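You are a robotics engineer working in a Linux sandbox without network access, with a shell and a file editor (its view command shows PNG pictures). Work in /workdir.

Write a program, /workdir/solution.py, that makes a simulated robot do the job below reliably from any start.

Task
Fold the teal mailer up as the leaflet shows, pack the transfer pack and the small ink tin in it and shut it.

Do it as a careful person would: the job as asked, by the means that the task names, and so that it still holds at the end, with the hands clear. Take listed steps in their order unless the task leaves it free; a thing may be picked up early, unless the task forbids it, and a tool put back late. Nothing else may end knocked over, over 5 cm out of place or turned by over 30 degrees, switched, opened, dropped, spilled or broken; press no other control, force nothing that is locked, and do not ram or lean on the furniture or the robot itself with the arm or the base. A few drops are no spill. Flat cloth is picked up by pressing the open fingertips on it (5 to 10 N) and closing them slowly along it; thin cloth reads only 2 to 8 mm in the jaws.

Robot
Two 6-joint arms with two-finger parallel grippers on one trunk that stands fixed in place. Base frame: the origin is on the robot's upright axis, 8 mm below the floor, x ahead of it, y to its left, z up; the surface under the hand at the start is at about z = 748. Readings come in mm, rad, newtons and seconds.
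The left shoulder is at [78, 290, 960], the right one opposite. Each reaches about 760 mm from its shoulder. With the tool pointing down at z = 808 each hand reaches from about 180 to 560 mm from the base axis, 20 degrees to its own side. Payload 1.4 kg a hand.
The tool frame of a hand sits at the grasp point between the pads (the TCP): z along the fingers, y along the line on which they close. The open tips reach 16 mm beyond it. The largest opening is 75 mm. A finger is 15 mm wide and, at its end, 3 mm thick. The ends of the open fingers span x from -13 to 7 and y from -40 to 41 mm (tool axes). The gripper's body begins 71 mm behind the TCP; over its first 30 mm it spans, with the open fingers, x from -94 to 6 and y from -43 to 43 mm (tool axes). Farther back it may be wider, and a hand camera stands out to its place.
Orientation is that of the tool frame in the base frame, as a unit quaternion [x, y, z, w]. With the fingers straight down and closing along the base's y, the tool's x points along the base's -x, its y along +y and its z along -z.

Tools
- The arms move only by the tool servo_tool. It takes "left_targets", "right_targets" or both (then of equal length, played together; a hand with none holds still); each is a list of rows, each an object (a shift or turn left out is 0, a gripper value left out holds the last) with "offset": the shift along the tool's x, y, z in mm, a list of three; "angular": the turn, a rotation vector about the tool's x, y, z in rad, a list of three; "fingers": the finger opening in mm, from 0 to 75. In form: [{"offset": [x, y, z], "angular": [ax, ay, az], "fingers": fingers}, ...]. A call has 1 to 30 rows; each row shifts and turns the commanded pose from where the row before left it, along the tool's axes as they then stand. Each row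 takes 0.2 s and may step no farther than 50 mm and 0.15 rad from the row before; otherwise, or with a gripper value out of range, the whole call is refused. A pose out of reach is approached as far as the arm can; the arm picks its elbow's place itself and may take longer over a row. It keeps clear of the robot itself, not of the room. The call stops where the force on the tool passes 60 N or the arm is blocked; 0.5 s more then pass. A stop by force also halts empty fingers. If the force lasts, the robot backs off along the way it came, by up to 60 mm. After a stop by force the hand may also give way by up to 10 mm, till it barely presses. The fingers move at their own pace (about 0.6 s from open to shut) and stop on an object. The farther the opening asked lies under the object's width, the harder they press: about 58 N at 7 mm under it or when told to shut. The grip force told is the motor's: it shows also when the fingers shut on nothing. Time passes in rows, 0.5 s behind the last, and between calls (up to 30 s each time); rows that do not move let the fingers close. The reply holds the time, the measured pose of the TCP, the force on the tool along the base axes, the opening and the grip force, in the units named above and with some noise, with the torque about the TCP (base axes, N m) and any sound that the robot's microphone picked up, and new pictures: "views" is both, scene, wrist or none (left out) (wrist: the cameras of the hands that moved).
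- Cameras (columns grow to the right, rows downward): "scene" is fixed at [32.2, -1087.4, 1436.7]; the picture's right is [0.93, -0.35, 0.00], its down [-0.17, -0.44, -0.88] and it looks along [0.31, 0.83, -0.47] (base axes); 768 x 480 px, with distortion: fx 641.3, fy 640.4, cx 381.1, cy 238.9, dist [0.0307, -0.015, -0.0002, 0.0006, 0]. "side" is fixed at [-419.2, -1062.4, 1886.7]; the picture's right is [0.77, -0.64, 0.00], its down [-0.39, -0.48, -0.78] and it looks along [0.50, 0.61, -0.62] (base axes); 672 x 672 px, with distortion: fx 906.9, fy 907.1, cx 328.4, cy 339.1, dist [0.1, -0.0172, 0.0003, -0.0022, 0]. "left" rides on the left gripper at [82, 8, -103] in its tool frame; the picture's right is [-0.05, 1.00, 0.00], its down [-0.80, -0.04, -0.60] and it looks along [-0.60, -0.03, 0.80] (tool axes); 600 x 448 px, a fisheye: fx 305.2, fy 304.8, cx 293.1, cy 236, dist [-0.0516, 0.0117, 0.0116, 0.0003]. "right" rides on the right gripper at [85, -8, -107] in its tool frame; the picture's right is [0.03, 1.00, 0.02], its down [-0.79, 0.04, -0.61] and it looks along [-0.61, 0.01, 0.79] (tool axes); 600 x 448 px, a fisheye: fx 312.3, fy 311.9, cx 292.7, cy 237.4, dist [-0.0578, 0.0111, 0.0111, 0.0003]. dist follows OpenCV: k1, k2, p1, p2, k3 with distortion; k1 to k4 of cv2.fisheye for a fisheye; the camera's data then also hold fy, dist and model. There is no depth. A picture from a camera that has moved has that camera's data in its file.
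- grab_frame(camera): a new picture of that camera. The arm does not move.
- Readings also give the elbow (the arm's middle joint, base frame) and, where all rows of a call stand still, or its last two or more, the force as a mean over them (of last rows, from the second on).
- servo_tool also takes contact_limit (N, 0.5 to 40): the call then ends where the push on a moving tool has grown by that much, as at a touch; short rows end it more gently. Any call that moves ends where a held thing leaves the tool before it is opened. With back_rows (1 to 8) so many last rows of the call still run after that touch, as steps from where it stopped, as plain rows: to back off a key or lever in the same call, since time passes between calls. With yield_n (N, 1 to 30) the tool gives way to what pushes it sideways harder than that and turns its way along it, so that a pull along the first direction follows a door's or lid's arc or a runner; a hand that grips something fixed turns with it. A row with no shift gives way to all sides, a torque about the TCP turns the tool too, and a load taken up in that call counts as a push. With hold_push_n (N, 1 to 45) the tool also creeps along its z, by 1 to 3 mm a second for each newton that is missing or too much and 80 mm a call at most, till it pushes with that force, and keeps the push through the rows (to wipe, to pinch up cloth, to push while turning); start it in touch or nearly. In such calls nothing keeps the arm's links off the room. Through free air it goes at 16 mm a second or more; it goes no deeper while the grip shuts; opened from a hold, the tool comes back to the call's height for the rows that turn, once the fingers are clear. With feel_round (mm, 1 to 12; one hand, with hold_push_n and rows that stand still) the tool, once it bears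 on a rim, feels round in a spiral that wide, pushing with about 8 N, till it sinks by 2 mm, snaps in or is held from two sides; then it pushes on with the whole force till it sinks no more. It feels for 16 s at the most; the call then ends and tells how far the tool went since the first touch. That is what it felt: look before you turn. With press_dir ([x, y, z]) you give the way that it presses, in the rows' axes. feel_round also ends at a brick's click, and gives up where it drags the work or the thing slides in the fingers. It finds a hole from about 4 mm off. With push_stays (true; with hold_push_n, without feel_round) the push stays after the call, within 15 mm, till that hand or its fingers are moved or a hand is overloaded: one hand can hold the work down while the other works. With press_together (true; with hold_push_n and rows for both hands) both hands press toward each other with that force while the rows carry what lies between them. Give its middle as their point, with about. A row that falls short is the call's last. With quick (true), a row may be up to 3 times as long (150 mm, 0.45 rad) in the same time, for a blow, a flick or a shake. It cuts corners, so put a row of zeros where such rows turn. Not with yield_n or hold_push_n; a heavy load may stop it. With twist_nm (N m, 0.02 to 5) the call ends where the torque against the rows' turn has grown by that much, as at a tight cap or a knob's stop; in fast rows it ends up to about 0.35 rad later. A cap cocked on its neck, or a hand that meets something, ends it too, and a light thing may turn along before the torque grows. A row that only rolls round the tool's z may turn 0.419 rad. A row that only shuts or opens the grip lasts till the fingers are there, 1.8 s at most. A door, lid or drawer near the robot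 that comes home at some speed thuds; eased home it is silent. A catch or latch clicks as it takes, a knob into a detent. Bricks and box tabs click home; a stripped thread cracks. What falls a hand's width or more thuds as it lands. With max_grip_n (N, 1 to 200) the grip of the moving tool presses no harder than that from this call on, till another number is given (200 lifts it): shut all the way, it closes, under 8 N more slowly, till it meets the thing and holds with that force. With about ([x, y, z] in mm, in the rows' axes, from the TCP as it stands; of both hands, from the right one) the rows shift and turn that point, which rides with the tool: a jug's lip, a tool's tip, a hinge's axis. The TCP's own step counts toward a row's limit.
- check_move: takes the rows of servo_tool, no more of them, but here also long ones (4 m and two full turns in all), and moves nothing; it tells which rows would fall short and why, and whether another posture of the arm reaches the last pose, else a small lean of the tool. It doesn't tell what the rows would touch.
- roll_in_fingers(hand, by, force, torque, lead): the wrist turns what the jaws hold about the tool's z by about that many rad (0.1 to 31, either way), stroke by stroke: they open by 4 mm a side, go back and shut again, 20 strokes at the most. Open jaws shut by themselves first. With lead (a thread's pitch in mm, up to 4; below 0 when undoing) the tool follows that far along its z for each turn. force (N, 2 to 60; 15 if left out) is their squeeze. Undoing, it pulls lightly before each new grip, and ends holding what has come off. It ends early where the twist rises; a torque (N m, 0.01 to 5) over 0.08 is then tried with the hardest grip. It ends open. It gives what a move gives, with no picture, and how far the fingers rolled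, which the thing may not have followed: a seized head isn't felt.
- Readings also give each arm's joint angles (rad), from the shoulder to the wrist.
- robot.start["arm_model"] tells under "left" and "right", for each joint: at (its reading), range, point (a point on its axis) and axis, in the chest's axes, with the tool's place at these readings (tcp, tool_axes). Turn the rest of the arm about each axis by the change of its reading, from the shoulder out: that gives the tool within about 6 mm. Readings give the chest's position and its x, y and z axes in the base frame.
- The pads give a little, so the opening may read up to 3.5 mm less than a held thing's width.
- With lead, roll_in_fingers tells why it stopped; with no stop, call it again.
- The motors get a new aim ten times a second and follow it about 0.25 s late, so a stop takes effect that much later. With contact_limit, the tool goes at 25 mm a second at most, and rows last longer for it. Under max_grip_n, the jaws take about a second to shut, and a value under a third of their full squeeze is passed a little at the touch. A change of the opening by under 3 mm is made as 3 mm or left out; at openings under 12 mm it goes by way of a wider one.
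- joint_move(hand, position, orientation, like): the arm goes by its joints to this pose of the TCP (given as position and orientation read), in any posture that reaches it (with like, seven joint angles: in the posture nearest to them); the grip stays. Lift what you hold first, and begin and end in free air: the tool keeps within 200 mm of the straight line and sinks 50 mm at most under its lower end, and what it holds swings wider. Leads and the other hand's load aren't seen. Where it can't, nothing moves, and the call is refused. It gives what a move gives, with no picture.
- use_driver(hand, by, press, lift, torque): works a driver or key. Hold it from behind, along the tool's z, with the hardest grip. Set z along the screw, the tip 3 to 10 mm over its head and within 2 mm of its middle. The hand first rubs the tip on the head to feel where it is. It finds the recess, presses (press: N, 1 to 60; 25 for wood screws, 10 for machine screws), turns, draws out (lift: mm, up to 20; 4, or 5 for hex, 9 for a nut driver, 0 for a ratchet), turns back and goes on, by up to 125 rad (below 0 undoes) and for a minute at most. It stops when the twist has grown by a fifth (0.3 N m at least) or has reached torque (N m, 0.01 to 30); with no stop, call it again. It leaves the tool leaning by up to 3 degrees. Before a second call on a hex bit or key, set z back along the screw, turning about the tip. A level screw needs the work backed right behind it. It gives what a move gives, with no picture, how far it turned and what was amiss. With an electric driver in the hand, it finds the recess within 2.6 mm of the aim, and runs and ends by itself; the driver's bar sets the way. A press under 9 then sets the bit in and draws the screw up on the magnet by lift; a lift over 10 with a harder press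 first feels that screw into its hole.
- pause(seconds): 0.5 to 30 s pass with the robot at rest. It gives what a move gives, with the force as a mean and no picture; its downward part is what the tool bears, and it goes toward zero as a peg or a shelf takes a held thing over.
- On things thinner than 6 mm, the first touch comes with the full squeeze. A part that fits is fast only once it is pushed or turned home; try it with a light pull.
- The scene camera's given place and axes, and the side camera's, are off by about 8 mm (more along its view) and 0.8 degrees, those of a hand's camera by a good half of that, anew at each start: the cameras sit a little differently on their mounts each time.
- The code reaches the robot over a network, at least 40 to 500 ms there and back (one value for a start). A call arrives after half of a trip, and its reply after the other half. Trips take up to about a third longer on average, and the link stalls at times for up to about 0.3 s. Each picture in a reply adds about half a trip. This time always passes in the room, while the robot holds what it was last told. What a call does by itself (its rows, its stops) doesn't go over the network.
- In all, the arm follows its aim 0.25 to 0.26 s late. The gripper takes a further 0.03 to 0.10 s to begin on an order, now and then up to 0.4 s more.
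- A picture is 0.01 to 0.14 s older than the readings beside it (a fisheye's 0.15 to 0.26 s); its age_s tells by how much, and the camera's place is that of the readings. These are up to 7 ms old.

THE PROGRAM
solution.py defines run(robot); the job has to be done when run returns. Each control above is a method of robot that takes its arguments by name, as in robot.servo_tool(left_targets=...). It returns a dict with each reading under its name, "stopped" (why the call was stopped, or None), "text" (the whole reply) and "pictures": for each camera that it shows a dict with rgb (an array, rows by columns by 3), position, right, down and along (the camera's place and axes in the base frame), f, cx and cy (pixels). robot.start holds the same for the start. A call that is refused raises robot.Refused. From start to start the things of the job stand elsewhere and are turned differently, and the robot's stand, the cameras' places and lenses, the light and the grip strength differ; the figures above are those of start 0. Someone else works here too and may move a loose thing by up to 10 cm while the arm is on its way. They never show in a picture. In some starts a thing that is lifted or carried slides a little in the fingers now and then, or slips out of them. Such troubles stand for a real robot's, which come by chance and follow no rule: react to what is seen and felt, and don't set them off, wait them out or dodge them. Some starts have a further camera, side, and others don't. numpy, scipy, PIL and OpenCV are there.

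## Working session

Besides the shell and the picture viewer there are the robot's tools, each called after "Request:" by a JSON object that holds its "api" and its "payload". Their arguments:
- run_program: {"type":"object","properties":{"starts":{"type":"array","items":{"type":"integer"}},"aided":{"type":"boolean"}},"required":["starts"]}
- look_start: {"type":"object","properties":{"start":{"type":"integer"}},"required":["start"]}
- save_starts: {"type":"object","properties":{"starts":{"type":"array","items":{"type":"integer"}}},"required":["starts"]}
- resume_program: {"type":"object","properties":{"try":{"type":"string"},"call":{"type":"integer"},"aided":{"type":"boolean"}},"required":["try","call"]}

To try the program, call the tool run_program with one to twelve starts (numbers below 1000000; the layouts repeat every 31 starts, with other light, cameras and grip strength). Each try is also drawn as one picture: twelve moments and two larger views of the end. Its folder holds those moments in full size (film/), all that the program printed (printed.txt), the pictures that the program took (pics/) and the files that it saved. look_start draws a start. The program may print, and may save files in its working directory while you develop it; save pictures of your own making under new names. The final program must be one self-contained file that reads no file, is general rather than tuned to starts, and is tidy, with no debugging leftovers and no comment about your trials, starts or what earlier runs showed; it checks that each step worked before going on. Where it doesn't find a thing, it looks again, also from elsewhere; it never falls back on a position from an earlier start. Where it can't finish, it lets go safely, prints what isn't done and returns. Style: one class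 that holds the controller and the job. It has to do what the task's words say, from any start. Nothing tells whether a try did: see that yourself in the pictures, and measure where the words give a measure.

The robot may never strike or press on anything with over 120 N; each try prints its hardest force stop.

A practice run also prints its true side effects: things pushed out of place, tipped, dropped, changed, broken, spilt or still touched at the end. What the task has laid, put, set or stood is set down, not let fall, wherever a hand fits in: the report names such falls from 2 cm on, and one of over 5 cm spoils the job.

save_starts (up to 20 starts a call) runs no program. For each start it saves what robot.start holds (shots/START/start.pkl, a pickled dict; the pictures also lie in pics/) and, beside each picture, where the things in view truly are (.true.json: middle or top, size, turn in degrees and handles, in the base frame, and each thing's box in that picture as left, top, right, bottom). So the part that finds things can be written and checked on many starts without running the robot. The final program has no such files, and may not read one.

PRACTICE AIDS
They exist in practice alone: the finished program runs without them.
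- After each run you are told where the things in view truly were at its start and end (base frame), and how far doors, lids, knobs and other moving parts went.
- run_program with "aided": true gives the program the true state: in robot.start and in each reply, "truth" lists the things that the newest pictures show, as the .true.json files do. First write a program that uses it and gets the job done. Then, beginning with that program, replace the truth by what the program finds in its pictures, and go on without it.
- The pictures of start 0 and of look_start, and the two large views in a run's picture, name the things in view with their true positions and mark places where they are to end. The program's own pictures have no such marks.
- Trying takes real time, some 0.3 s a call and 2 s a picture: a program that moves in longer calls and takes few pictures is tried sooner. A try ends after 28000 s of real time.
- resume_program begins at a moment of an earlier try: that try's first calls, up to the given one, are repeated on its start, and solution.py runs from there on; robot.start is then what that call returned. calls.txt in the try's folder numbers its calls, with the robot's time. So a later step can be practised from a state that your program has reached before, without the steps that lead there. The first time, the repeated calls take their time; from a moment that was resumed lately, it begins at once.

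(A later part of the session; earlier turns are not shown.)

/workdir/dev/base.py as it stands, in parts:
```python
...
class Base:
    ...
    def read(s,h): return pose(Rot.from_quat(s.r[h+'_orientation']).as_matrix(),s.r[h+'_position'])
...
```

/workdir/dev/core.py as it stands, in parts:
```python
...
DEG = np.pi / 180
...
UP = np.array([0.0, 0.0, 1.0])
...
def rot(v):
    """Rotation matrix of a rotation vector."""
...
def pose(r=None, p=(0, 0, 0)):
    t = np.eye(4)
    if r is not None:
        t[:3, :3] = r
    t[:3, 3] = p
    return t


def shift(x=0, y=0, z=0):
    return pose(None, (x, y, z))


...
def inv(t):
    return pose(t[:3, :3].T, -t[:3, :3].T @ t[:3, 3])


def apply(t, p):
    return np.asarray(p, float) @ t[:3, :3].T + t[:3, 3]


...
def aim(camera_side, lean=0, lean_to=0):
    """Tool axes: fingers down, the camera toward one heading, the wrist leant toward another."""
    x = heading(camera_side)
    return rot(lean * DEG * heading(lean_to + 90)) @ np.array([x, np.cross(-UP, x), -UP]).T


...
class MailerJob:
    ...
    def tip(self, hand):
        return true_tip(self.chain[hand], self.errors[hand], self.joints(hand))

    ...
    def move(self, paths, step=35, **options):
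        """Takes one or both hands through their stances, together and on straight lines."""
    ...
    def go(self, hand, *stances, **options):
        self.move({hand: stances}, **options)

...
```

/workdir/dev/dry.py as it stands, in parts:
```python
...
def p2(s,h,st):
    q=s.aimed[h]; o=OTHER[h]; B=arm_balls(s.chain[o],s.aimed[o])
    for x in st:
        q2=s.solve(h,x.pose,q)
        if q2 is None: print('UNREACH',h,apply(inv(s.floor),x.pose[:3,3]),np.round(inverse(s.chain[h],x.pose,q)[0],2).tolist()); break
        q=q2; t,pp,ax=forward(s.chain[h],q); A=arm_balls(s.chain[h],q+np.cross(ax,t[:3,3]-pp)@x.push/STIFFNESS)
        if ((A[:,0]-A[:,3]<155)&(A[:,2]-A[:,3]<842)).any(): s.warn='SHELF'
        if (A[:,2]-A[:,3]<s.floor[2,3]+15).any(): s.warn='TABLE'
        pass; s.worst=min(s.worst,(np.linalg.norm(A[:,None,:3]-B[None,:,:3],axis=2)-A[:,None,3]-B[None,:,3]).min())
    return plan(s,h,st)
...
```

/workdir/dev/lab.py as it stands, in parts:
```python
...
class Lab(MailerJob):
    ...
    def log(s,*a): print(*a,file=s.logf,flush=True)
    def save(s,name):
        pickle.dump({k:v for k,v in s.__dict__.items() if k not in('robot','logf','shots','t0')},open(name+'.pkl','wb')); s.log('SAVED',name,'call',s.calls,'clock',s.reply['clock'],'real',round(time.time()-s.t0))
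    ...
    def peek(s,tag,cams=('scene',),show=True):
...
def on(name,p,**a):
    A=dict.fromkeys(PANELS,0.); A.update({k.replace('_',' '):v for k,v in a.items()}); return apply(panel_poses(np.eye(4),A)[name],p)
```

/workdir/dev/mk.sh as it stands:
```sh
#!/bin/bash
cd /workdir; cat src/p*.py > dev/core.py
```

Request:
{"api": "resume_program", "payload": {"try": "012_start8", "call": 65, "aided": true}}

```text
start 8: the program ran to its end; ended at 116 s after 25 calls; force stops 0; side effects: order box is still touched; picture: runs/019_start8/film.png
truly, at the start (base frame, mm): teal mailer middle [378.0, -43.0, 740.0], turned -82.0 degrees; transfer pack middle [332.0, 269.0, 748.0], turned -17.0 degrees; teal mailer inside top [382.0, -43.0, 742.0], turned -82.0 degrees; small ink tin middle [333.0, -390.0, 749.0], turned 147.0 degrees; teal mailer left wall top middle [356.0, 125.0, 740.0], turned to 0.0 degrees (shut 90.0, open 0.0); teal mailer left outer wall middle [361.0, 90.0, 740.0], turned to 0.0 degrees (shut 90.0, open 0.0); teal mailer left inner wall middle [352.0, 159.0, 740.0], turned to 0.0 degrees (shut 90.0, open 0.0); teal mailer left front ear middle [271.0, 71.0, 740.0], turned to -0.0 degrees (shut 90.0, open 0.0); teal mailer right front ear middle [304.0, -182.0, 740.0], turned to -0.0 degrees (shut 90.0, open 0.0); teal mailer left back ear middle [453.0, 95.0, 740.0], turned to 0.0 degrees (shut 90.0, open 0.0); teal mailer front wall middle [286.0, -56.0, 740.0], turned to 0.0 degrees (shut 90.0, open 0.0); teal mailer right outer wall middle [396.0, -177.0, 740.0], turned to 0.0 degrees (shut 90.0, open 0.0); teal mailer right wall top middle [401.0, -212.0, 740.0], turned to 0.0 degrees (shut 90.0, open 0.0);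 teal mailer right inner wall middle [405.0, -246.0, 740.0], turned to 0.0 degrees (shut 90.0, open 0.0); teal mailer back wall middle [471.0, -31.0, 740.0], turned to -0.0 degrees (shut 90.0, open 0.0); teal mailer right back ear middle [486.0, -158.0, 740.0], turned to 0.0 degrees (shut 90.0, open 0.0)
truly, at the end (base frame, mm): teal mailer middle [379.0, -43.0, 740.0], turned -82.0 degrees; transfer pack middle [332.0, 269.0, 748.0], turned -17.0 degrees; teal mailer inside top [382.0, -43.0, 742.0], turned -82.0 degrees; small ink tin middle [333.0, -390.0, 749.0], turned 147.0 degrees; teal mailer left outer wall middle [361.0, 90.0, 741.0], turned to 0.0 degrees (shut 90.0, open 0.0); teal mailer left front ear middle [271.0, 71.0, 741.0], turned to 0.0 degrees (shut 90.0, open 0.0); teal mailer left wall top middle [356.0, 125.0, 741.0], turned to -0.0 degrees (shut 90.0, open 0.0); teal mailer front wall middle [287.0, -56.0, 741.0], turned to 0.0 degrees (shut 90.0, open 0.0); teal mailer left inner wall middle [352.0, 159.0, 741.0], turned to -0.0 degrees (shut 90.0, open 0.0); teal mailer left back ear middle [453.0, 95.0, 741.0], turned to 0.1 degrees (shut 90.0, open 0.0); teal mailer back wall middle [471.0, -31.0, 740.0], turned to -0.0 degrees (shut 90.0, open 0.0); teal mailer right outer wall middle [396.0, -177.0, 741.0], turned to -0.0 degrees (shut 90.0, open 0.0); teal mailer right wall top middle [401.0, -212.0, 741.0], turned to -0.0 degrees (shut 90.0, open 0.0); teal mailer right front ear middle [304.0, -182.0, 741.0], turned to 0.0 degrees (shut 90.0, open 0.0); teal mailer right inner wall middle [405.0, -246.0, 741.0], turned to 0.0 degrees (shut 90.0, open 0.0); teal mailer right back ear middle [486.0, -158.0, 741.0], turned to 0.0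 degrees (shut 90.0, open 0.0)
truly, parts that move: teal mailer left wall top turns from 90 (shut) to 0 (open) degrees: 0 at the start, 0 to 0 on the way, -0 at the end; teal mailer left outer wall turns from 90 (shut) to 0 (open) degrees: 0 at the start, 0 to 0 on the way, 0 at the end; teal mailer left inner wall turns from 90 (shut) to 0 (open) degrees: 0 at the start, 0 to 0 on the way, -0 at the end; teal mailer left front ear turns from 90 (shut) to 0 (open) degrees: -0 at the start, -0 to -0 on the way, 0 at the end; teal mailer right front ear turns from 90 (shut) to 0 (open) degrees: -0 at the start, -0 to -0 on the way, 0 at the end; teal mailer left back ear turns from 90 (shut) to 0 (open) degrees: 0 at the start, 0 to 0.1 on the way, 0.1 at the end; teal mailer front wall turns from 90 (shut) to 0 (open) degrees: 0 at the start, 0 to 0 on the way, 0 at the end; teal mailer right outer wall turns from 90 (shut) to 0 (open) degrees: 0 at the start, 0 to 0 on the way, -0 at the end
```

```bash
cd /workdir; sed -i 's/if (A\[:,2\]-A\[:,3\]<s.floor\[2,3\]+15).any()/if (arm_balls(s.chain[h],q)@[0,0,1,-1]<s.floor[2,3]+5).any()/' dev/dry.py; sed -i "s/cat \$d\/log.txt;/sed 's\/ tilt0\/\/; s\/ w0\/\/g' \$d\/log.txt;/" L; ./L
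```

```text
/workdir/runs/019_start8
wing |  | box[0 0 1] yaw-0 l[ 62 108  -1] e[ 2 -4 -4] r[ 74 189  44] e[ 0 -1 -1] w50
pinch |  | box[0 0 1] yaw-0 l[ 62 108  -1] e[ 2 -4 -4] r[ 97 190  34] e[-1  0 -2]
hold |  | box[0 1 0] yaw-0 l[ 83 -23  -1] e[ 3 -3 -4] r[ 97 190  34] e[-1  0 -2]
SAVED p call 74 clock 103.8 real 24
20,0 |  | box[0 1 0] yaw-0 l[ 83 -23  -1] e[ 3 -3 -4] r[ 98 169  76] e[ 0 -1 -1]
40,0 |  | box[0 1 0] yaw-0 l[ 83 -23  -1] e[ 3 -3 -4] r[ 97 136 108] e[-1 -1 -2]
55,-15 |  | box[0 1 0] yaw-0 l[ 83 -23  -1] e[ 3 -3 -4] r[ 97 126 122] e[-1  1  1]
70,-30 |  | box[0 1 0] yaw-0 l[ 83 -23  -1] e[ 3 -3 -4] r[ 97 112 130] e[-1  2  2]
85,-45 |  | box[0 1 0] yaw-0 l[ 83 -23  -1] e[ 3 -3 -4] r[ 96  95 132] e[-2  1 -1]
100,-55 |  | box[0 1 0] yaw-0 l[ 83 -23  -1] e[ 3 -3 -4] r[ 97  72 132] e[-1  0 -1]
115,-70 |  | box[0 1 0] yaw-0 l[ 83 -23  -1] e[ 3 -3 -4] r[ 98  56 129] e[0 0 0]
out |  | box[0 1 0] yaw-0 l[ 82 -24  -1] e[ 2 -4 -4] r[104  -8 153] e[-3  3  3] w40
SAVED a call 90 clock 116.2 real 46
```

View /workdir/v/m.png

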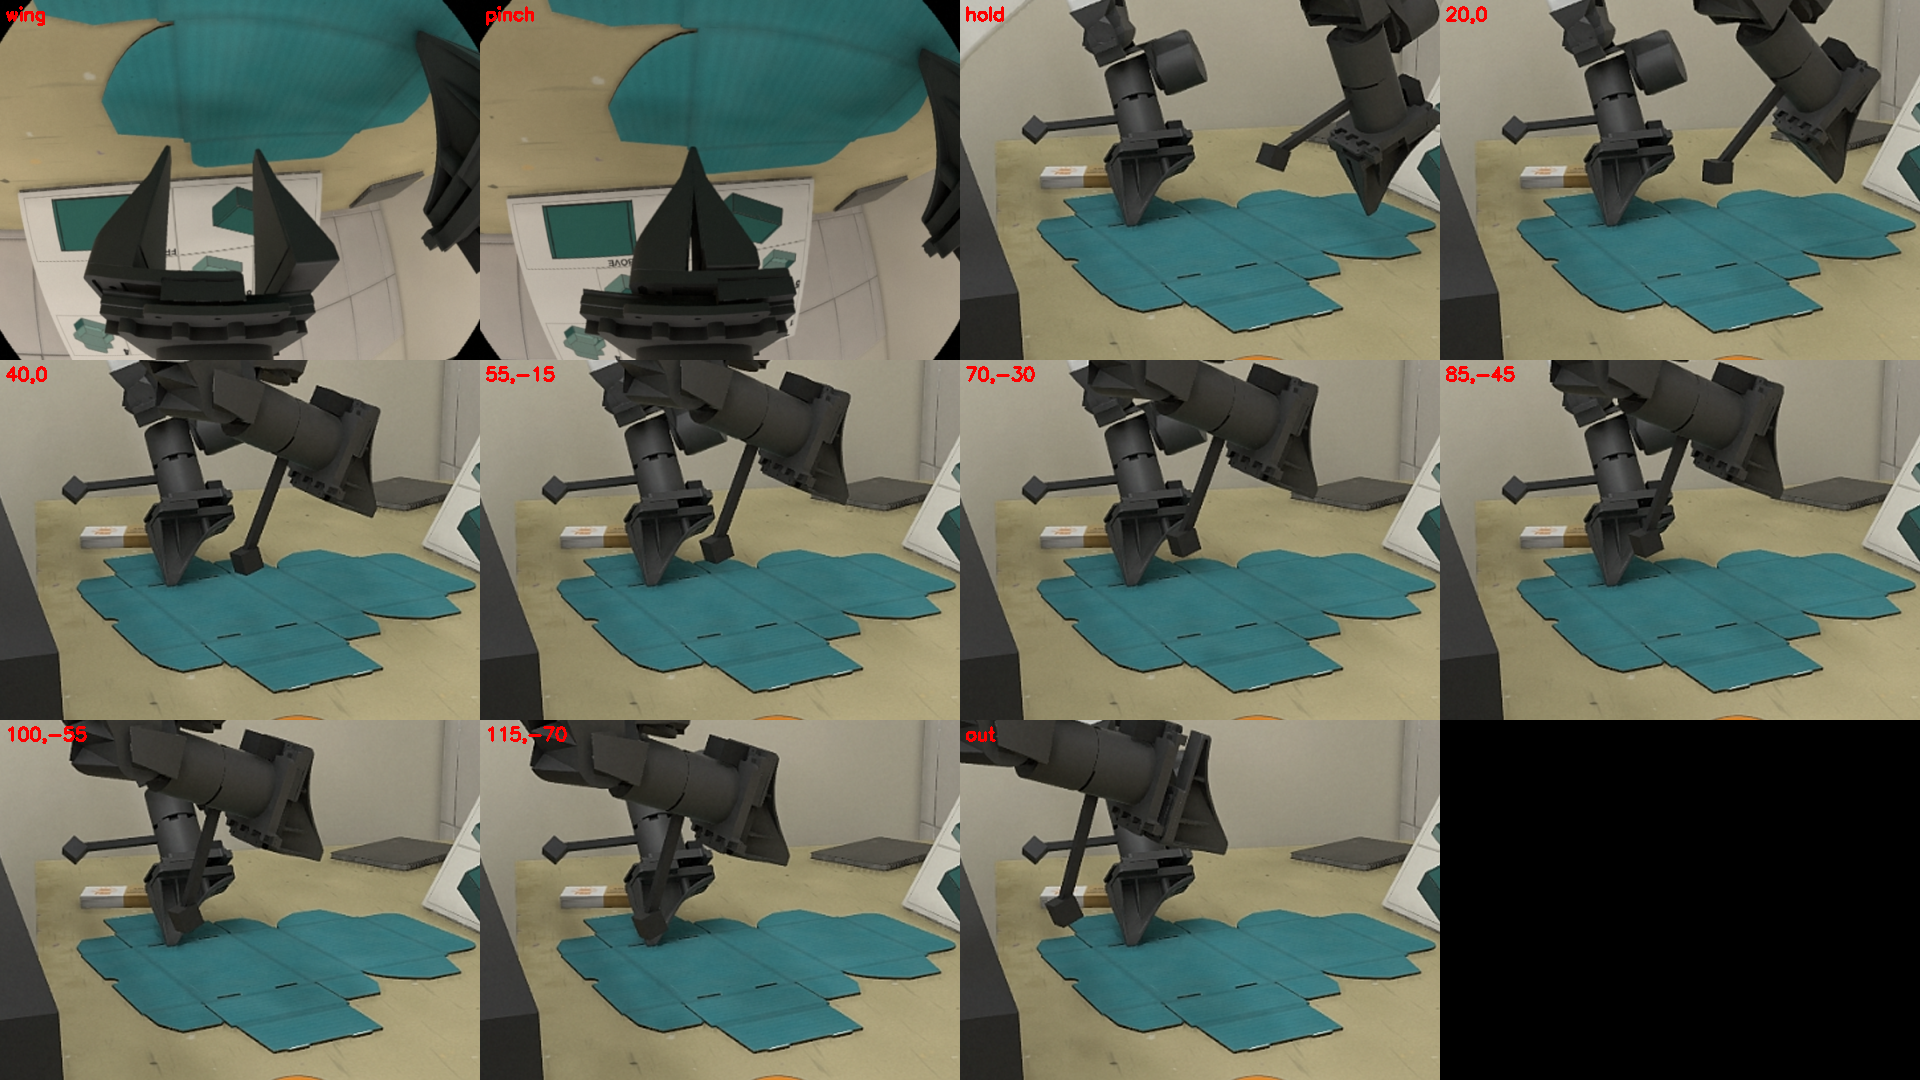

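```bash
cd /workdir; cat > solution.py <<'E'
import sys; sys.path.insert(0,'/workdir/dev')
from lab import *
def run(robot):
    s=Lab(robot,'012*/cal'); S=s.stance; W,Hd='right','left'
    tl=lambda lo,lc:rot([0,lo*DEG,0])@aim(-90,lc,-90)
    hold=lambda z,pr=0:S(Hd,(60,112,z),aim(-100,25,-90),push=(0,0,-pr))
    t=tl(6,24); dz=6*np.sin(24*DEG)+.3-1.5
    E=lambda:s.floor[:3,:3].T@(s.tip(W)-s.goal[W].pose)[:3,3]
    def F(d,z,a=0,f=0,fv=0,op=60): return S(W,on('right wing',(146.5+d,195,0),right_wing=a)+(z+dz)*UP,t,op,-1,(-f*np.cos(a*DEG),-.2*f,-fv-f*np.sin(a*DEG)))
    s.move({Hd:[hold(40)],W:[F(4,30)]}); s.go(Hd,hold(3),hold(3,16),step=10)
    for k in range(3):
        s.go(W,F(4,20),F(4,3),F(4,0,0,0,2.5),step=10); s.log('down',E()); s.peek('down',(W,))
        s.go(W,F(0,0,0,7,2),step=1.5); s.log('in',E()); s.peek('in',(W,))
        s.go(W,F(0,0,0,7,1),F(0,0,0,7,.5),F(0,0,0,7,0),F(0,0,4,7),step=.8); s.log('4',E())
        s.go(W,F(0,0,18,6),step=3); e=E(); s.log('18',e); s.peek('18',(W,))
        if e[0]>-9: break
    else: return
    s.go(W,F(-3,0,35,2),F(-6,0,50),F(-14,0,80),step=5); s.peek('wing',(W,))
    s.go(W,F(-20,0,80,op=6),F(-20,0,80,op=0),F(-20,0,80,op=0),step=10); s.peek('pinch',(W,))
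    h2=lambda z,pr=0:S(Hd,(80,-20,z),aim(-90,35,0),push=(0,0,-pr))
    s.go(Hd,hold(3),hold(25),h2(25),h2(3),h2(3,16),step=20); s.save('p')
    g=s.goal[W]; p0=apply(inv(s.floor),g.pose[:3,3])
    def G(b,l): return S(W,on('lid',p0,back=b,lid=l),rot([(b+l)*DEG,0,0])@t)
    for b,l in[(20,0),(40,0),(55,-15),(70,-30),(85,-45),(100,-55),(115,-70)]:
        s.go(W,G(b,l),step=10); s.peek(f'{b},{l}',show=b in(40,70,115))
    g=s.goal[W]._replace(opening=40); s.go(W,g,g._replace(pose=g.pose@shift(z=-70))); s.peek('out'); s.save('a')
E
python3 dev/dry.py
```

```text
dry ok
```

Request:
{"api": "resume_program", "payload": {"try": "012_start8", "call": 65, "aided": true}}

```text
start 8: the program ran to its end; ended at 121 s after 30 calls; force stops 0; side effects: order box is still touched; picture: runs/020_start8/film.png
truly, at the start (base frame, mm): teal mailer middle [378.0, -43.0, 740.0], turned -82.0 degrees; transfer pack middle [332.0, 269.0, 748.0], turned -17.0 degrees; teal mailer inside top [382.0, -43.0, 742.0], turned -82.0 degrees; small ink tin middle [333.0, -390.0, 749.0], turned 147.0 degrees; teal mailer left wall top middle [356.0, 125.0, 740.0], turned to 0.0 degrees (shut 90.0, open 0.0); teal mailer left outer wall middle [361.0, 90.0, 740.0], turned to 0.0 degrees (shut 90.0, open 0.0); teal mailer left inner wall middle [352.0, 159.0, 740.0], turned to 0.0 degrees (shut 90.0, open 0.0); teal mailer left front ear middle [271.0, 71.0, 740.0], turned to -0.0 degrees (shut 90.0, open 0.0); teal mailer right front ear middle [304.0, -182.0, 740.0], turned to -0.0 degrees (shut 90.0, open 0.0); teal mailer left back ear middle [453.0, 95.0, 740.0], turned to 0.0 degrees (shut 90.0, open 0.0); teal mailer front wall middle [286.0, -56.0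, 740.0], turned to 0.0 degrees (shut 90.0, open 0.0); teal mailer right outer wall middle [396.0, -177.0, 740.0], turned to 0.0 degrees (shut 90.0, open 0.0); teal mailer right wall top middle [401.0, -212.0, 740.0], turned to 0.0 degrees (shut 90.0, open 0.0); teal mailer right inner wall middle [405.0, -246.0, 740.0], turned to 0.0 degrees (shut 90.0, open 0.0); teal mailer back wall middle [471.0, -31.0, 740.0], turned to -0.0 degrees (shut 90.0, open 0.0); teal mailer right back ear middle [486.0, -158.0, 740.0], turned to 0.0 degrees (shut 90.0, open 0.0)
truly, at the end (base frame, mm): teal mailer middle [379.0, -43.0, 740.0], turned -82.0 degrees; transfer pack middle [332.0, 269.0, 748.0], turned -17.0 degrees; teal mailer inside top [383.0, -43.0, 742.0], turned -82.0 degrees; small ink tin middle [333.0, -390.0, 749.0], turned 147.0 degrees; teal mailer left outer wall middle [361.0, 90.0, 741.0], turned to 0.0 degrees (shut 90.0, open 0.0); teal mailer left front ear middle [271.0, 71.0, 741.0], turned to 0.0 degrees (shut 90.0, open 0.0); teal mailer left wall top middle [356.0, 125.0, 741.0], turned to -0.0 degrees (shut 90.0, open 0.0); teal mailer left inner wall middle [352.0, 159.0, 741.0], turned to -0.0 degrees (shut 90.0, open 0.0); teal mailer front wall middle [287.0, -56.0, 741.0], turned to 0.0 degrees (shut 90.0, open 0.0); teal mailer left back ear middle [453.0, 95.0, 741.0], turned to 0.1 degrees (shut 90.0, open 0.0); teal mailer back wall middle [471.0, -31.0, 740.0], turned to -0.0 degrees (shut 90.0, open 0.0); teal mailer right outer wall middle [396.0, -177.0, 741.0], turned to 0.0 degrees (shut 90.0, open 0.0); teal mailer right wall top middle [401.0, -212.0, 741.0], turned to -0.0 degrees (shut 90.0, open 0.0); teal mailer right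 front ear middle [304.0, -182.0, 741.0], turned to 0.0 degrees (shut 90.0, open 0.0); teal mailer right inner wall middle [405.0, -246.0, 741.0], turned to -0.0 degrees (shut 90.0, open 0.0); teal mailer right back ear middle [486.0, -158.0, 741.0], turned to 0.0 degrees (shut 90.0, open 0.0)
truly, parts that move: teal mailer left wall top turns from 90 (shut) to 0 (open) degrees: 0 at the start, 0 to 0 on the way, -0 at the end; teal mailer left outer wall turns from 90 (shut) to 0 (open) degrees: 0 at the start, 0 to 0 on the way, 0 at the end; teal mailer left inner wall turns from 90 (shut) to 0 (open) degrees: 0 at the start, 0 to 0 on the way, -0 at the end; teal mailer left front ear turns from 90 (shut) to 0 (open) degrees: -0 at the start, -0 to -0 on the way, 0 at the end; teal mailer right front ear turns from 90 (shut) to 0 (open) degrees: -0 at the start, -0 to -0 on the way, 0 at the end; teal mailer left back ear turns from 90 (shut) to 0 (open) degrees: 0 at the start, 0 to 0.1 on the way, 0.1 at the end; teal mailer front wall turns from 90 (shut) to 0 (open) degrees: 0 at the start, 0 to 0 on the way, 0 at the end; teal mailer right outer wall turns from 90 (shut) to 0 (open) degrees: 0 at the start, 0 to 0 on the way, 0 at the end
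```

```bash
cd /workdir; ./L
```

```text
/workdir/runs/020_start8
down [-1.2 -3.1 -1. ]
down |  | box[0 0 1] yaw-0 l[ 61 108  -1] e[ 1 -4 -4] r[119 192   3] e[-1 -3 -1] w60
in [-5.2 -4.4 -0.8]
in |  | box[0 0 1] yaw-0 l[ 62 108  -1] e[ 2 -4 -4] r[111 191   4] e[-5 -4 -1] w61
4 [-5.2 -3.9 -3.9]
18 [ -2.1  -3.8 -14.1]
18 | Rw=3 | box[0 0 1] yaw-0 l[ 62 108  -1] e[ 2 -4 -4] r[112 191   7] e[ -2  -4 -14] w61
wing |  | box[0 0 1] yaw-0 l[ 62 108  -1] e[ 2 -4 -4] r[ 68 194  43] e[-1 -1 -1] w60
pinch |  | box[0 0 1] yaw-0 l[ 62 108  -1] e[ 2 -4 -4] r[ 97 194  31] e[-1 -1 -4]
SAVED p call 79 clock 109.3 real 30
20,0 |  | box[0 1 0] yaw-0 l[ 83 -24  -1] e[ 3 -4 -4] r[ 97 174  77] e[-1 -1 -2]
40,0 |  | box[0 1 0] yaw-0 l[ 83 -24  -1] e[ 3 -4 -4] r[ 98 141 111] e[ 0  0 -2]
55,-15 |  | box[0 1 0] yaw-0 l[ 83 -24  -1] e[ 3 -4 -4] r[ 97 130 124] e[-1  1  0]
70,-30 |  | box[0 1 0] yaw-0 l[ 83 -24  -1] e[ 3 -4 -4] r[ 97 116 133] e[-1  2  2]
85,-45 |  | box[0 1 0] yaw-0 l[ 83 -24  -1] e[ 3 -4 -4] r[ 98  99 136] e[0 1 1]
100,-55 |  | box[0 1 0] yaw-0 l[ 83 -24  -1] e[ 3 -4 -4] r[ 97  74 137] e[-1 -1  0]
115,-70 |  | box[0 1 0] yaw-0 l[ 83 -24  -1] e[ 3 -4 -4] r[ 97  59 132] e[-1 -1  0]
out |  | box[0 1 0] yaw-0 l[ 83 -24  -1] e[ 3 -4 -4] r[102  -3 162] e[-3  3  6] w40
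SAVED a call 95 clock 120.8 real 50
```

View /workdir/v/m.png

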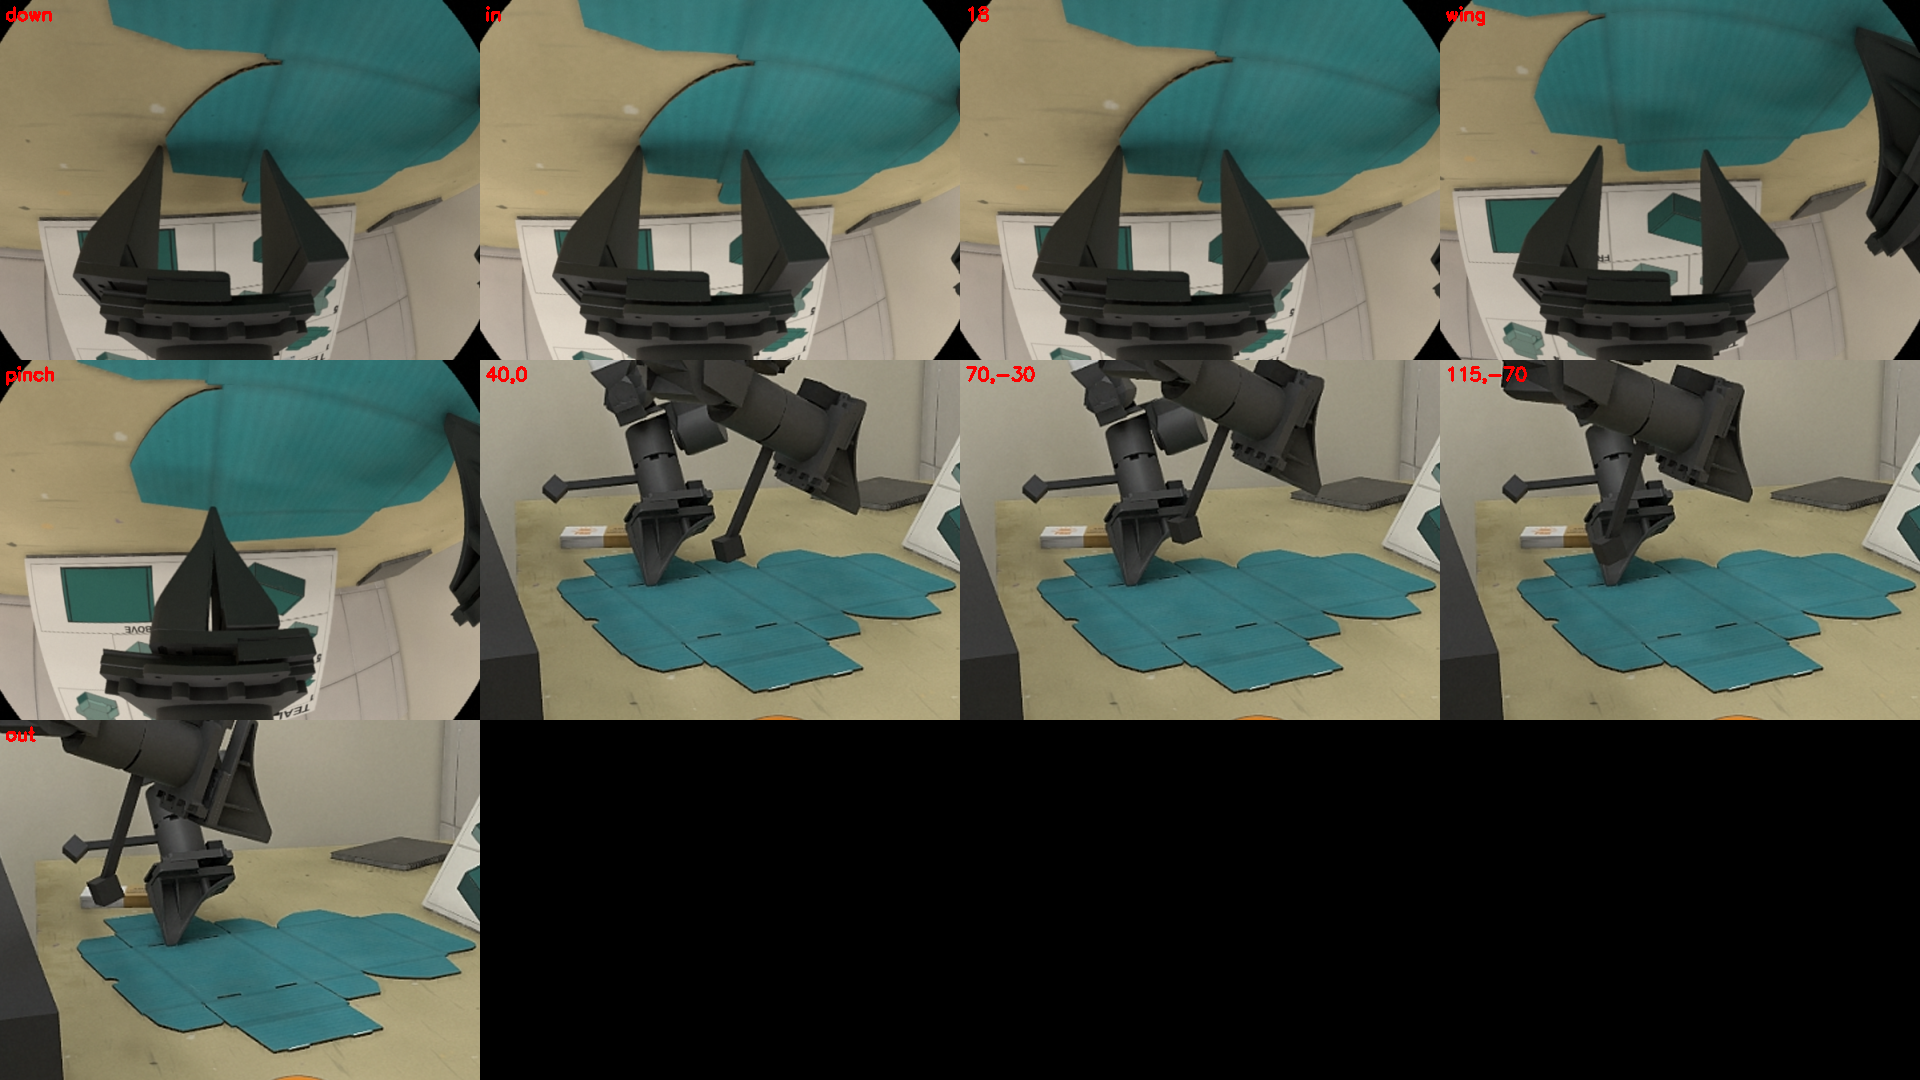

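```bash
cd /workdir; python3 - <<'E'
s=open('solution.py').read()
s=s.replace("(-f*np.cos(a*DEG),-.2*f,-fv-f*np.sin(a*DEG))","(-f,0,-fv)").replace("; s.peek('down',(W,))","").replace("; s.peek('in',(W,))","")
s=s.replace("F(-3,0,35,2),F(-6,0,50),F(-14,0,80),step=5); s.peek('wing',(W,))","F(-4,0,35,3),F(-8,0,50),F(-14,0,80),step=4); s.peek('wing',(W,))\n    if not hasattr(s,'dry') and s.truth['teal mailer right lid wing']['now']<30: return")
open('solution.py','w').write(s)
E
python3 dev/dry.py
```

```text
dry ok
```

Request:
{"api": "resume_program", "payload": {"try": "012_start8", "call": 65, "aided": true}}

```text
start 8: the program ran to its end; ended at 102 s after 9 calls; force stops 0; side effects: order box back is still touched; picture: runs/021_start8/film.png
truly, at the start (base frame, mm): teal mailer middle [378.0, -43.0, 740.0], turned -82.0 degrees; transfer pack middle [332.0, 269.0, 748.0], turned -17.0 degrees; teal mailer inside top [382.0, -43.0, 742.0], turned -82.0 degrees; small ink tin middle [333.0, -390.0, 749.0], turned 147.0 degrees; teal mailer left wall top middle [356.0, 125.0, 740.0], turned to 0.0 degrees (shut 90.0, open 0.0); teal mailer left outer wall middle [361.0, 90.0, 740.0], turned to 0.0 degrees (shut 90.0, open 0.0); teal mailer left inner wall middle [352.0, 159.0, 740.0], turned to 0.0 degrees (shut 90.0, open 0.0); teal mailer left front ear middle [271.0, 71.0, 740.0], turned to -0.0 degrees (shut 90.0, open 0.0); teal mailer right front ear middle [304.0, -182.0, 740.0], turned to -0.0 degrees (shut 90.0, open 0.0); teal mailer left back ear middle [453.0, 95.0, 740.0], turned to 0.0 degrees (shut 90.0, open 0.0); teal mailer front wall middle [286.0, -56.0, 740.0], turned to 0.0 degrees (shut 90.0, open 0.0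); teal mailer right outer wall middle [396.0, -177.0, 740.0], turned to 0.0 degrees (shut 90.0, open 0.0); teal mailer right wall top middle [401.0, -212.0, 740.0], turned to 0.0 degrees (shut 90.0, open 0.0); teal mailer right inner wall middle [405.0, -246.0, 740.0], turned to 0.0 degrees (shut 90.0, open 0.0); teal mailer back wall middle [471.0, -31.0, 740.0], turned to -0.0 degrees (shut 90.0, open 0.0); teal mailer right back ear middle [486.0, -158.0, 740.0], turned to 0.0 degrees (shut 90.0, open 0.0)
truly, at the end (base frame, mm): teal mailer middle [380.0, -44.0, 741.0], turned -82.0 degrees; transfer pack middle [332.0, 269.0, 748.0], turned -17.0 degrees; teal mailer inside top [384.0, -43.0, 742.0], turned -82.0 degrees; small ink tin middle [333.0, -390.0, 749.0], turned 147.0 degrees; teal mailer back wall middle [472.0, -31.0, 740.0], turned to -0.0 degrees (shut 90.0, open 0.0); teal mailer left back ear middle [452.0, 95.0, 741.0], turned to 0.1 degrees (shut 90.0, open 0.0); teal mailer right lid wing middle [580.0, -132.0, 742.0], turned to 3.6 degrees (shut 90.0, open 0.0); teal mailer lid middle [562.0, -17.0, 740.0], turned to 0.0 degrees (shut 90.0, open 0.0); teal mailer left lid wing middle [547.0, 97.0, 741.0], turned to 0.1 degrees (shut 90.0, open 0.0); teal mailer right back ear middle [489.0, -157.0, 741.0], turned to 0.0 degrees (shut 90.0, open 0.0); teal mailer tuck flap middle [649.0, -5.0, 741.0], turned to -0.0 degrees (shut 90.0, open 0.0); teal mailer left outer wall middle [360.0, 90.0, 741.0], turned to 0.0 degrees (shut 90.0, open 0.0); teal mailer left wall top middle [355.0, 124.0, 741.0], turned to -0.0 degrees (shut 90.0, open 0.0); teal mailer left inner wall middle [350.0, 158.0, 741.0], turned to -0.0 degrees (shut 90.0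, open 0.0); teal mailer right outer wall middle [399.0, -178.0, 741.0], turned to -0.0 degrees (shut 90.0, open 0.0); teal mailer front wall middle [288.0, -57.0, 741.0], turned to -0.0 degrees (shut 90.0, open 0.0)
truly, parts that move: teal mailer left wall top turns from 90 (shut) to 0 (open) degrees: 0 at the start, 0 to 0 on the way, -0 at the end; teal mailer left outer wall turns from 90 (shut) to 0 (open) degrees: 0 at the start, 0 to 0 on the way, 0 at the end; teal mailer left inner wall turns from 90 (shut) to 0 (open) degrees: 0 at the start, 0 to 0 on the way, -0 at the end; teal mailer left front ear turns from 90 (shut) to 0 (open) degrees: -0 at the start, -0 to -0 on the way, -0 at the end; teal mailer right front ear turns from 90 (shut) to 0 (open) degrees: -0 at the start, -0 to -0 on the way, -0 at the end; teal mailer left back ear turns from 90 (shut) to 0 (open) degrees: 0 at the start, 0 to 0.1 on the way, 0.1 at the end; teal mailer front wall turns from 90 (shut) to 0 (open) degrees: 0 at the start, 0 to 0 on the way, -0 at the end; teal mailer right outer wall turns from 90 (shut) to 0 (open) degrees: 0 at the start, 0 to 0 on the way, -0 at the end
```

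```bash
cd /workdir; ./L
```

```text
/workdir/runs/021_start8
down [-1.2 -3.1 -1. ]
in [-5.2 -3.4 -0.6]
4 [-6.3 -0.9 -2. ]
18 [-4.2 -0.8 -6.1]
18 | lid=1 Rw=10 | box[1 2 1] yaw-0 l[ 62 108  -1] e[ 2 -4 -4] r[110 194  15] e[-4 -1 -6] w61
wing | Rw=4 | box[1 2 1] yaw-0 l[ 62 108  -1] e[ 2 -4 -4] r[ 69 195  43] e[ 0  0 -1] w60
```

View /workdir/v/m.png

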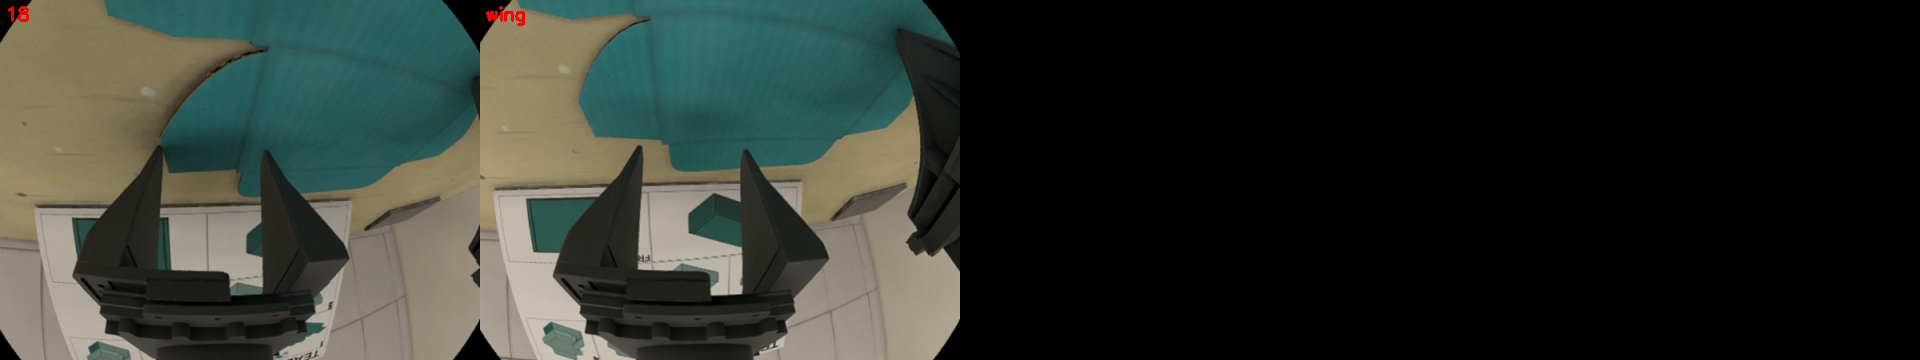

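```bash
cd /workdir; python3 - <<'E'
s=open('solution.py').read()
a=s.index("    for k in range(3):"); b=s.index("    if not hasattr")
s=s[:a]+"""    for k in range(2):
        s.go(W,F(4,20),F(4,3),F(4,0,0,0,2.5),step=10)
        s.go(W,F(0,0,0,7,2),F(0,0,0,7,1),F(0,0,0,7,.5),step=1.5)
        s.go(W,F(0,0,12,7),F(0,0,25,7),F(-3,0,40,5),F(-8,0,55,2),F(-14,0,80),step=14); s.peek('wing',(W,))
        if k==0: s.go(W,F(-8,0,50),F(8,0,30)); s.peek('rel',(W,))
"""+s[b:]
open('solution.py','w').write(s)
E
python3 dev/dry.py
```

```text
dry ok
```

Request:
{"api": "resume_program", "payload": {"try": "012_start8", "call": 65, "aided": true}}

```text
start 8: the program ran to its end; ended at 123 s after 31 calls; force stops 0; side effects: order box is still touched; picture: runs/022_start8/film.png
truly, at the start (base frame, mm): teal mailer middle [378.0, -43.0, 740.0], turned -82.0 degrees; transfer pack middle [332.0, 269.0, 748.0], turned -17.0 degrees; teal mailer inside top [382.0, -43.0, 742.0], turned -82.0 degrees; small ink tin middle [333.0, -390.0, 749.0], turned 147.0 degrees; teal mailer left wall top middle [356.0, 125.0, 740.0], turned to 0.0 degrees (shut 90.0, open 0.0); teal mailer left outer wall middle [361.0, 90.0, 740.0], turned to 0.0 degrees (shut 90.0, open 0.0); teal mailer left inner wall middle [352.0, 159.0, 740.0], turned to 0.0 degrees (shut 90.0, open 0.0); teal mailer left front ear middle [271.0, 71.0, 740.0], turned to -0.0 degrees (shut 90.0, open 0.0); teal mailer right front ear middle [304.0, -182.0, 740.0], turned to -0.0 degrees (shut 90.0, open 0.0); teal mailer left back ear middle [453.0, 95.0, 740.0], turned to 0.0 degrees (shut 90.0, open 0.0); teal mailer front wall middle [286.0, -56.0, 740.0], turned to 0.0 degrees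 (shut 90.0, open 0.0); teal mailer right outer wall middle [396.0, -177.0, 740.0], turned to 0.0 degrees (shut 90.0, open 0.0); teal mailer right wall top middle [401.0, -212.0, 740.0], turned to 0.0 degrees (shut 90.0, open 0.0); teal mailer right inner wall middle [405.0, -246.0, 740.0], turned to 0.0 degrees (shut 90.0, open 0.0); teal mailer back wall middle [471.0, -31.0, 740.0], turned to -0.0 degrees (shut 90.0, open 0.0); teal mailer right back ear middle [486.0, -158.0, 740.0], turned to 0.0 degrees (shut 90.0, open 0.0)
truly, at the end (base frame, mm): teal mailer middle [349.0, -51.0, 740.0], turned -95.0 degrees; transfer pack middle [332.0, 269.0, 748.0], turned -17.0 degrees; teal mailer inside top [353.0, -52.0, 742.0], turned -95.0 degrees; small ink tin middle [333.0, -390.0, 749.0], turned 147.0 degrees; teal mailer left outer wall middle [362.0, 83.0, 741.0], turned to 0.6 degrees (shut 90.0, open 0.0); teal mailer left front ear middle [270.0, 84.0, 742.0], turned to 1.1 degrees (shut 90.0, open 0.0); teal mailer left wall top middle [365.0, 118.0, 741.0], turned to 0.0 degrees (shut 90.0, open 0.0); teal mailer front wall middle [257.0, -43.0, 741.0], turned to 1.1 degrees (shut 90.0, open 0.0); teal mailer left inner wall middle [368.0, 152.0, 742.0], turned to 0.0 degrees (shut 90.0, open 0.0); teal mailer left back ear middle [452.0, 67.0, 747.0], turned to 0.6 degrees (shut 90.0, open 0.0); teal mailer back wall middle [442.0, -60.0, 747.0], turned to 11.2 degrees (shut 90.0, open 0.0); teal mailer right back ear middle [429.0, -187.0, 746.0], turned to -0.0 degrees (shut 90.0, open 0.0); teal mailer right outer wall middle [337.0, -186.0, 741.0], turned to 0.5 degrees (shut 90.0, open 0.0); teal mailer right wall top middle [334.0, -221.0, 741.0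], turned to -0.6 degrees (shut 90.0, open 0.0); teal mailer right lid wing middle [520.0, -175.0, 780.0], turned to 47.7 degrees (shut 90.0, open 0.0); teal mailer right inner wall middle [331.0, -255.0, 741.0], turned to -0.5 degrees (shut 90.0, open 0.0)
truly, parts that move: teal mailer left wall top turns from 90 (shut) to 0 (open) degrees: 0 at the start, 0 to 0 on the way, 0 at the end; teal mailer left outer wall turns from 90 (shut) to 0 (open) degrees: 0 at the start, 0 to 7.6 on the way, 0.6 at the end; teal mailer left inner wall turns from 90 (shut) to 0 (open) degrees: 0 at the start, 0 to 0 on the way, 0 at the end; teal mailer left front ear turns from 90 (shut) to 0 (open) degrees: -0 at the start, -0 to 7.3 on the way, 1.1 at the end; teal mailer right front ear turns from 90 (shut) to 0 (open) degrees: -0 at the start, -0 to -0 on the way, -0 at the end; teal mailer left back ear turns from 90 (shut) to 0 (open) degrees: 0 at the start, 0 to 2 on the way, 0.6 at the end; teal mailer front wall turns from 90 (shut) to 0 (open) degrees: 0 at the start, 0 to 1.2 on the way, 1.1 at the end; teal mailer right outer wall turns from 90 (shut) to 0 (open) degrees: 0 at the start, 0 to 0.5 on the way, 0.5 at the end
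```

```bash
cd /workdir; ./L
```

```text
/workdir/runs/022_start8
wing | Rw=50 | box[1 1 1] yaw-0 l[ 62 109   0] e[ 2 -3 -3] r[ 93 195  44] e[24  0 -1] w61
rel | Rw=22 | box[1 1 1] yaw-0 l[ 62 109   0] e[ 2 -3 -3] r[114 191  30] e[-2 -4 -6] w60
wing | lid=2 Rw=67 | box[1 2 1] yaw-0 l[ 62 109  -1] e[ 2 -3 -4] r[ 79 192  38] e[10 -3 -7] w60
pinch | Rw=84 | box[1 2 1] yaw-0 l[ 62 109  -1] e[ 2 -3 -4] r[ 96 193  35] e[-2 -2  0] w2
SAVED p call 80 clock 111.1 real 41
20,0 | B=12 lid=8 Lfe=1 Lo=1 Rw=83 | box[2 0 2] yaw-1 tilt1 l[ 82 -25  -1] e[ 2 -5 -4] r[ 99 171  71] e[ 1 -4 -8] w2
40,0 | B=28 lid=11 Lfe=2 Lo=2 Rw=82 | box[ 3 -5  4] yaw-3 tilt2 l[ 81 -26   0] e[ 1 -6 -3] r[102 138 105] e[ 4 -3 -8] w2
55,-15 | B=30 lid=9 Lbe=2 Lfe=4 Lo=4 Rw=79 | box[ 5 -9  9] yaw-5 tilt4 l[ 80 -26   1] e[ 0 -6 -2] r[105 127 116] e[ 7 -2 -8] w2
70,-30 | B=33 lid=7 Lbe=2 Lfe=6 Lo=6 Rw=77 | box[  5 -14  12] yaw-7 tilt6 l[ 80 -28   2] e[ 0 -8 -1] r[108 115 126] e[10  1 -6] w2
85,-45 | B=35 F=1 lid=5 Lbe=2 Lfe=7 Lo=8 Rw=75 | box[  6 -20  16] yaw-10 tilt8 l[ 79 -31   3] e[ -1 -11   0] r[111 102 135] e[13  4  0] w2
100,-55 | B=41 F=1 lid=5 Lfe=7 Lo=7 Rw=74 | box[  5 -26  15] yaw-12 tilt7 l[ 79 -33   3] e[ -1 -13   0] r[113  81 141] e[15  6  4] w2
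115,-70 | B=43 F=1 lid=4 Lfe=7 Lo=7 Rw=73 | box[  5 -31  15] yaw-14 tilt7 l[ 80 -34   3] e[  0 -14   0] r[116  70 143] e[18 10 11] w2
out | B=11 F=1 Lfe=1 Rw=48 | box[  4 -30   0] yaw-13 l[ 81 -34  -1] e[  1 -14  -4] r[104  -3 161] e[-1  2  5] w40
SAVED a call 96 clock 122.5 real 71
```

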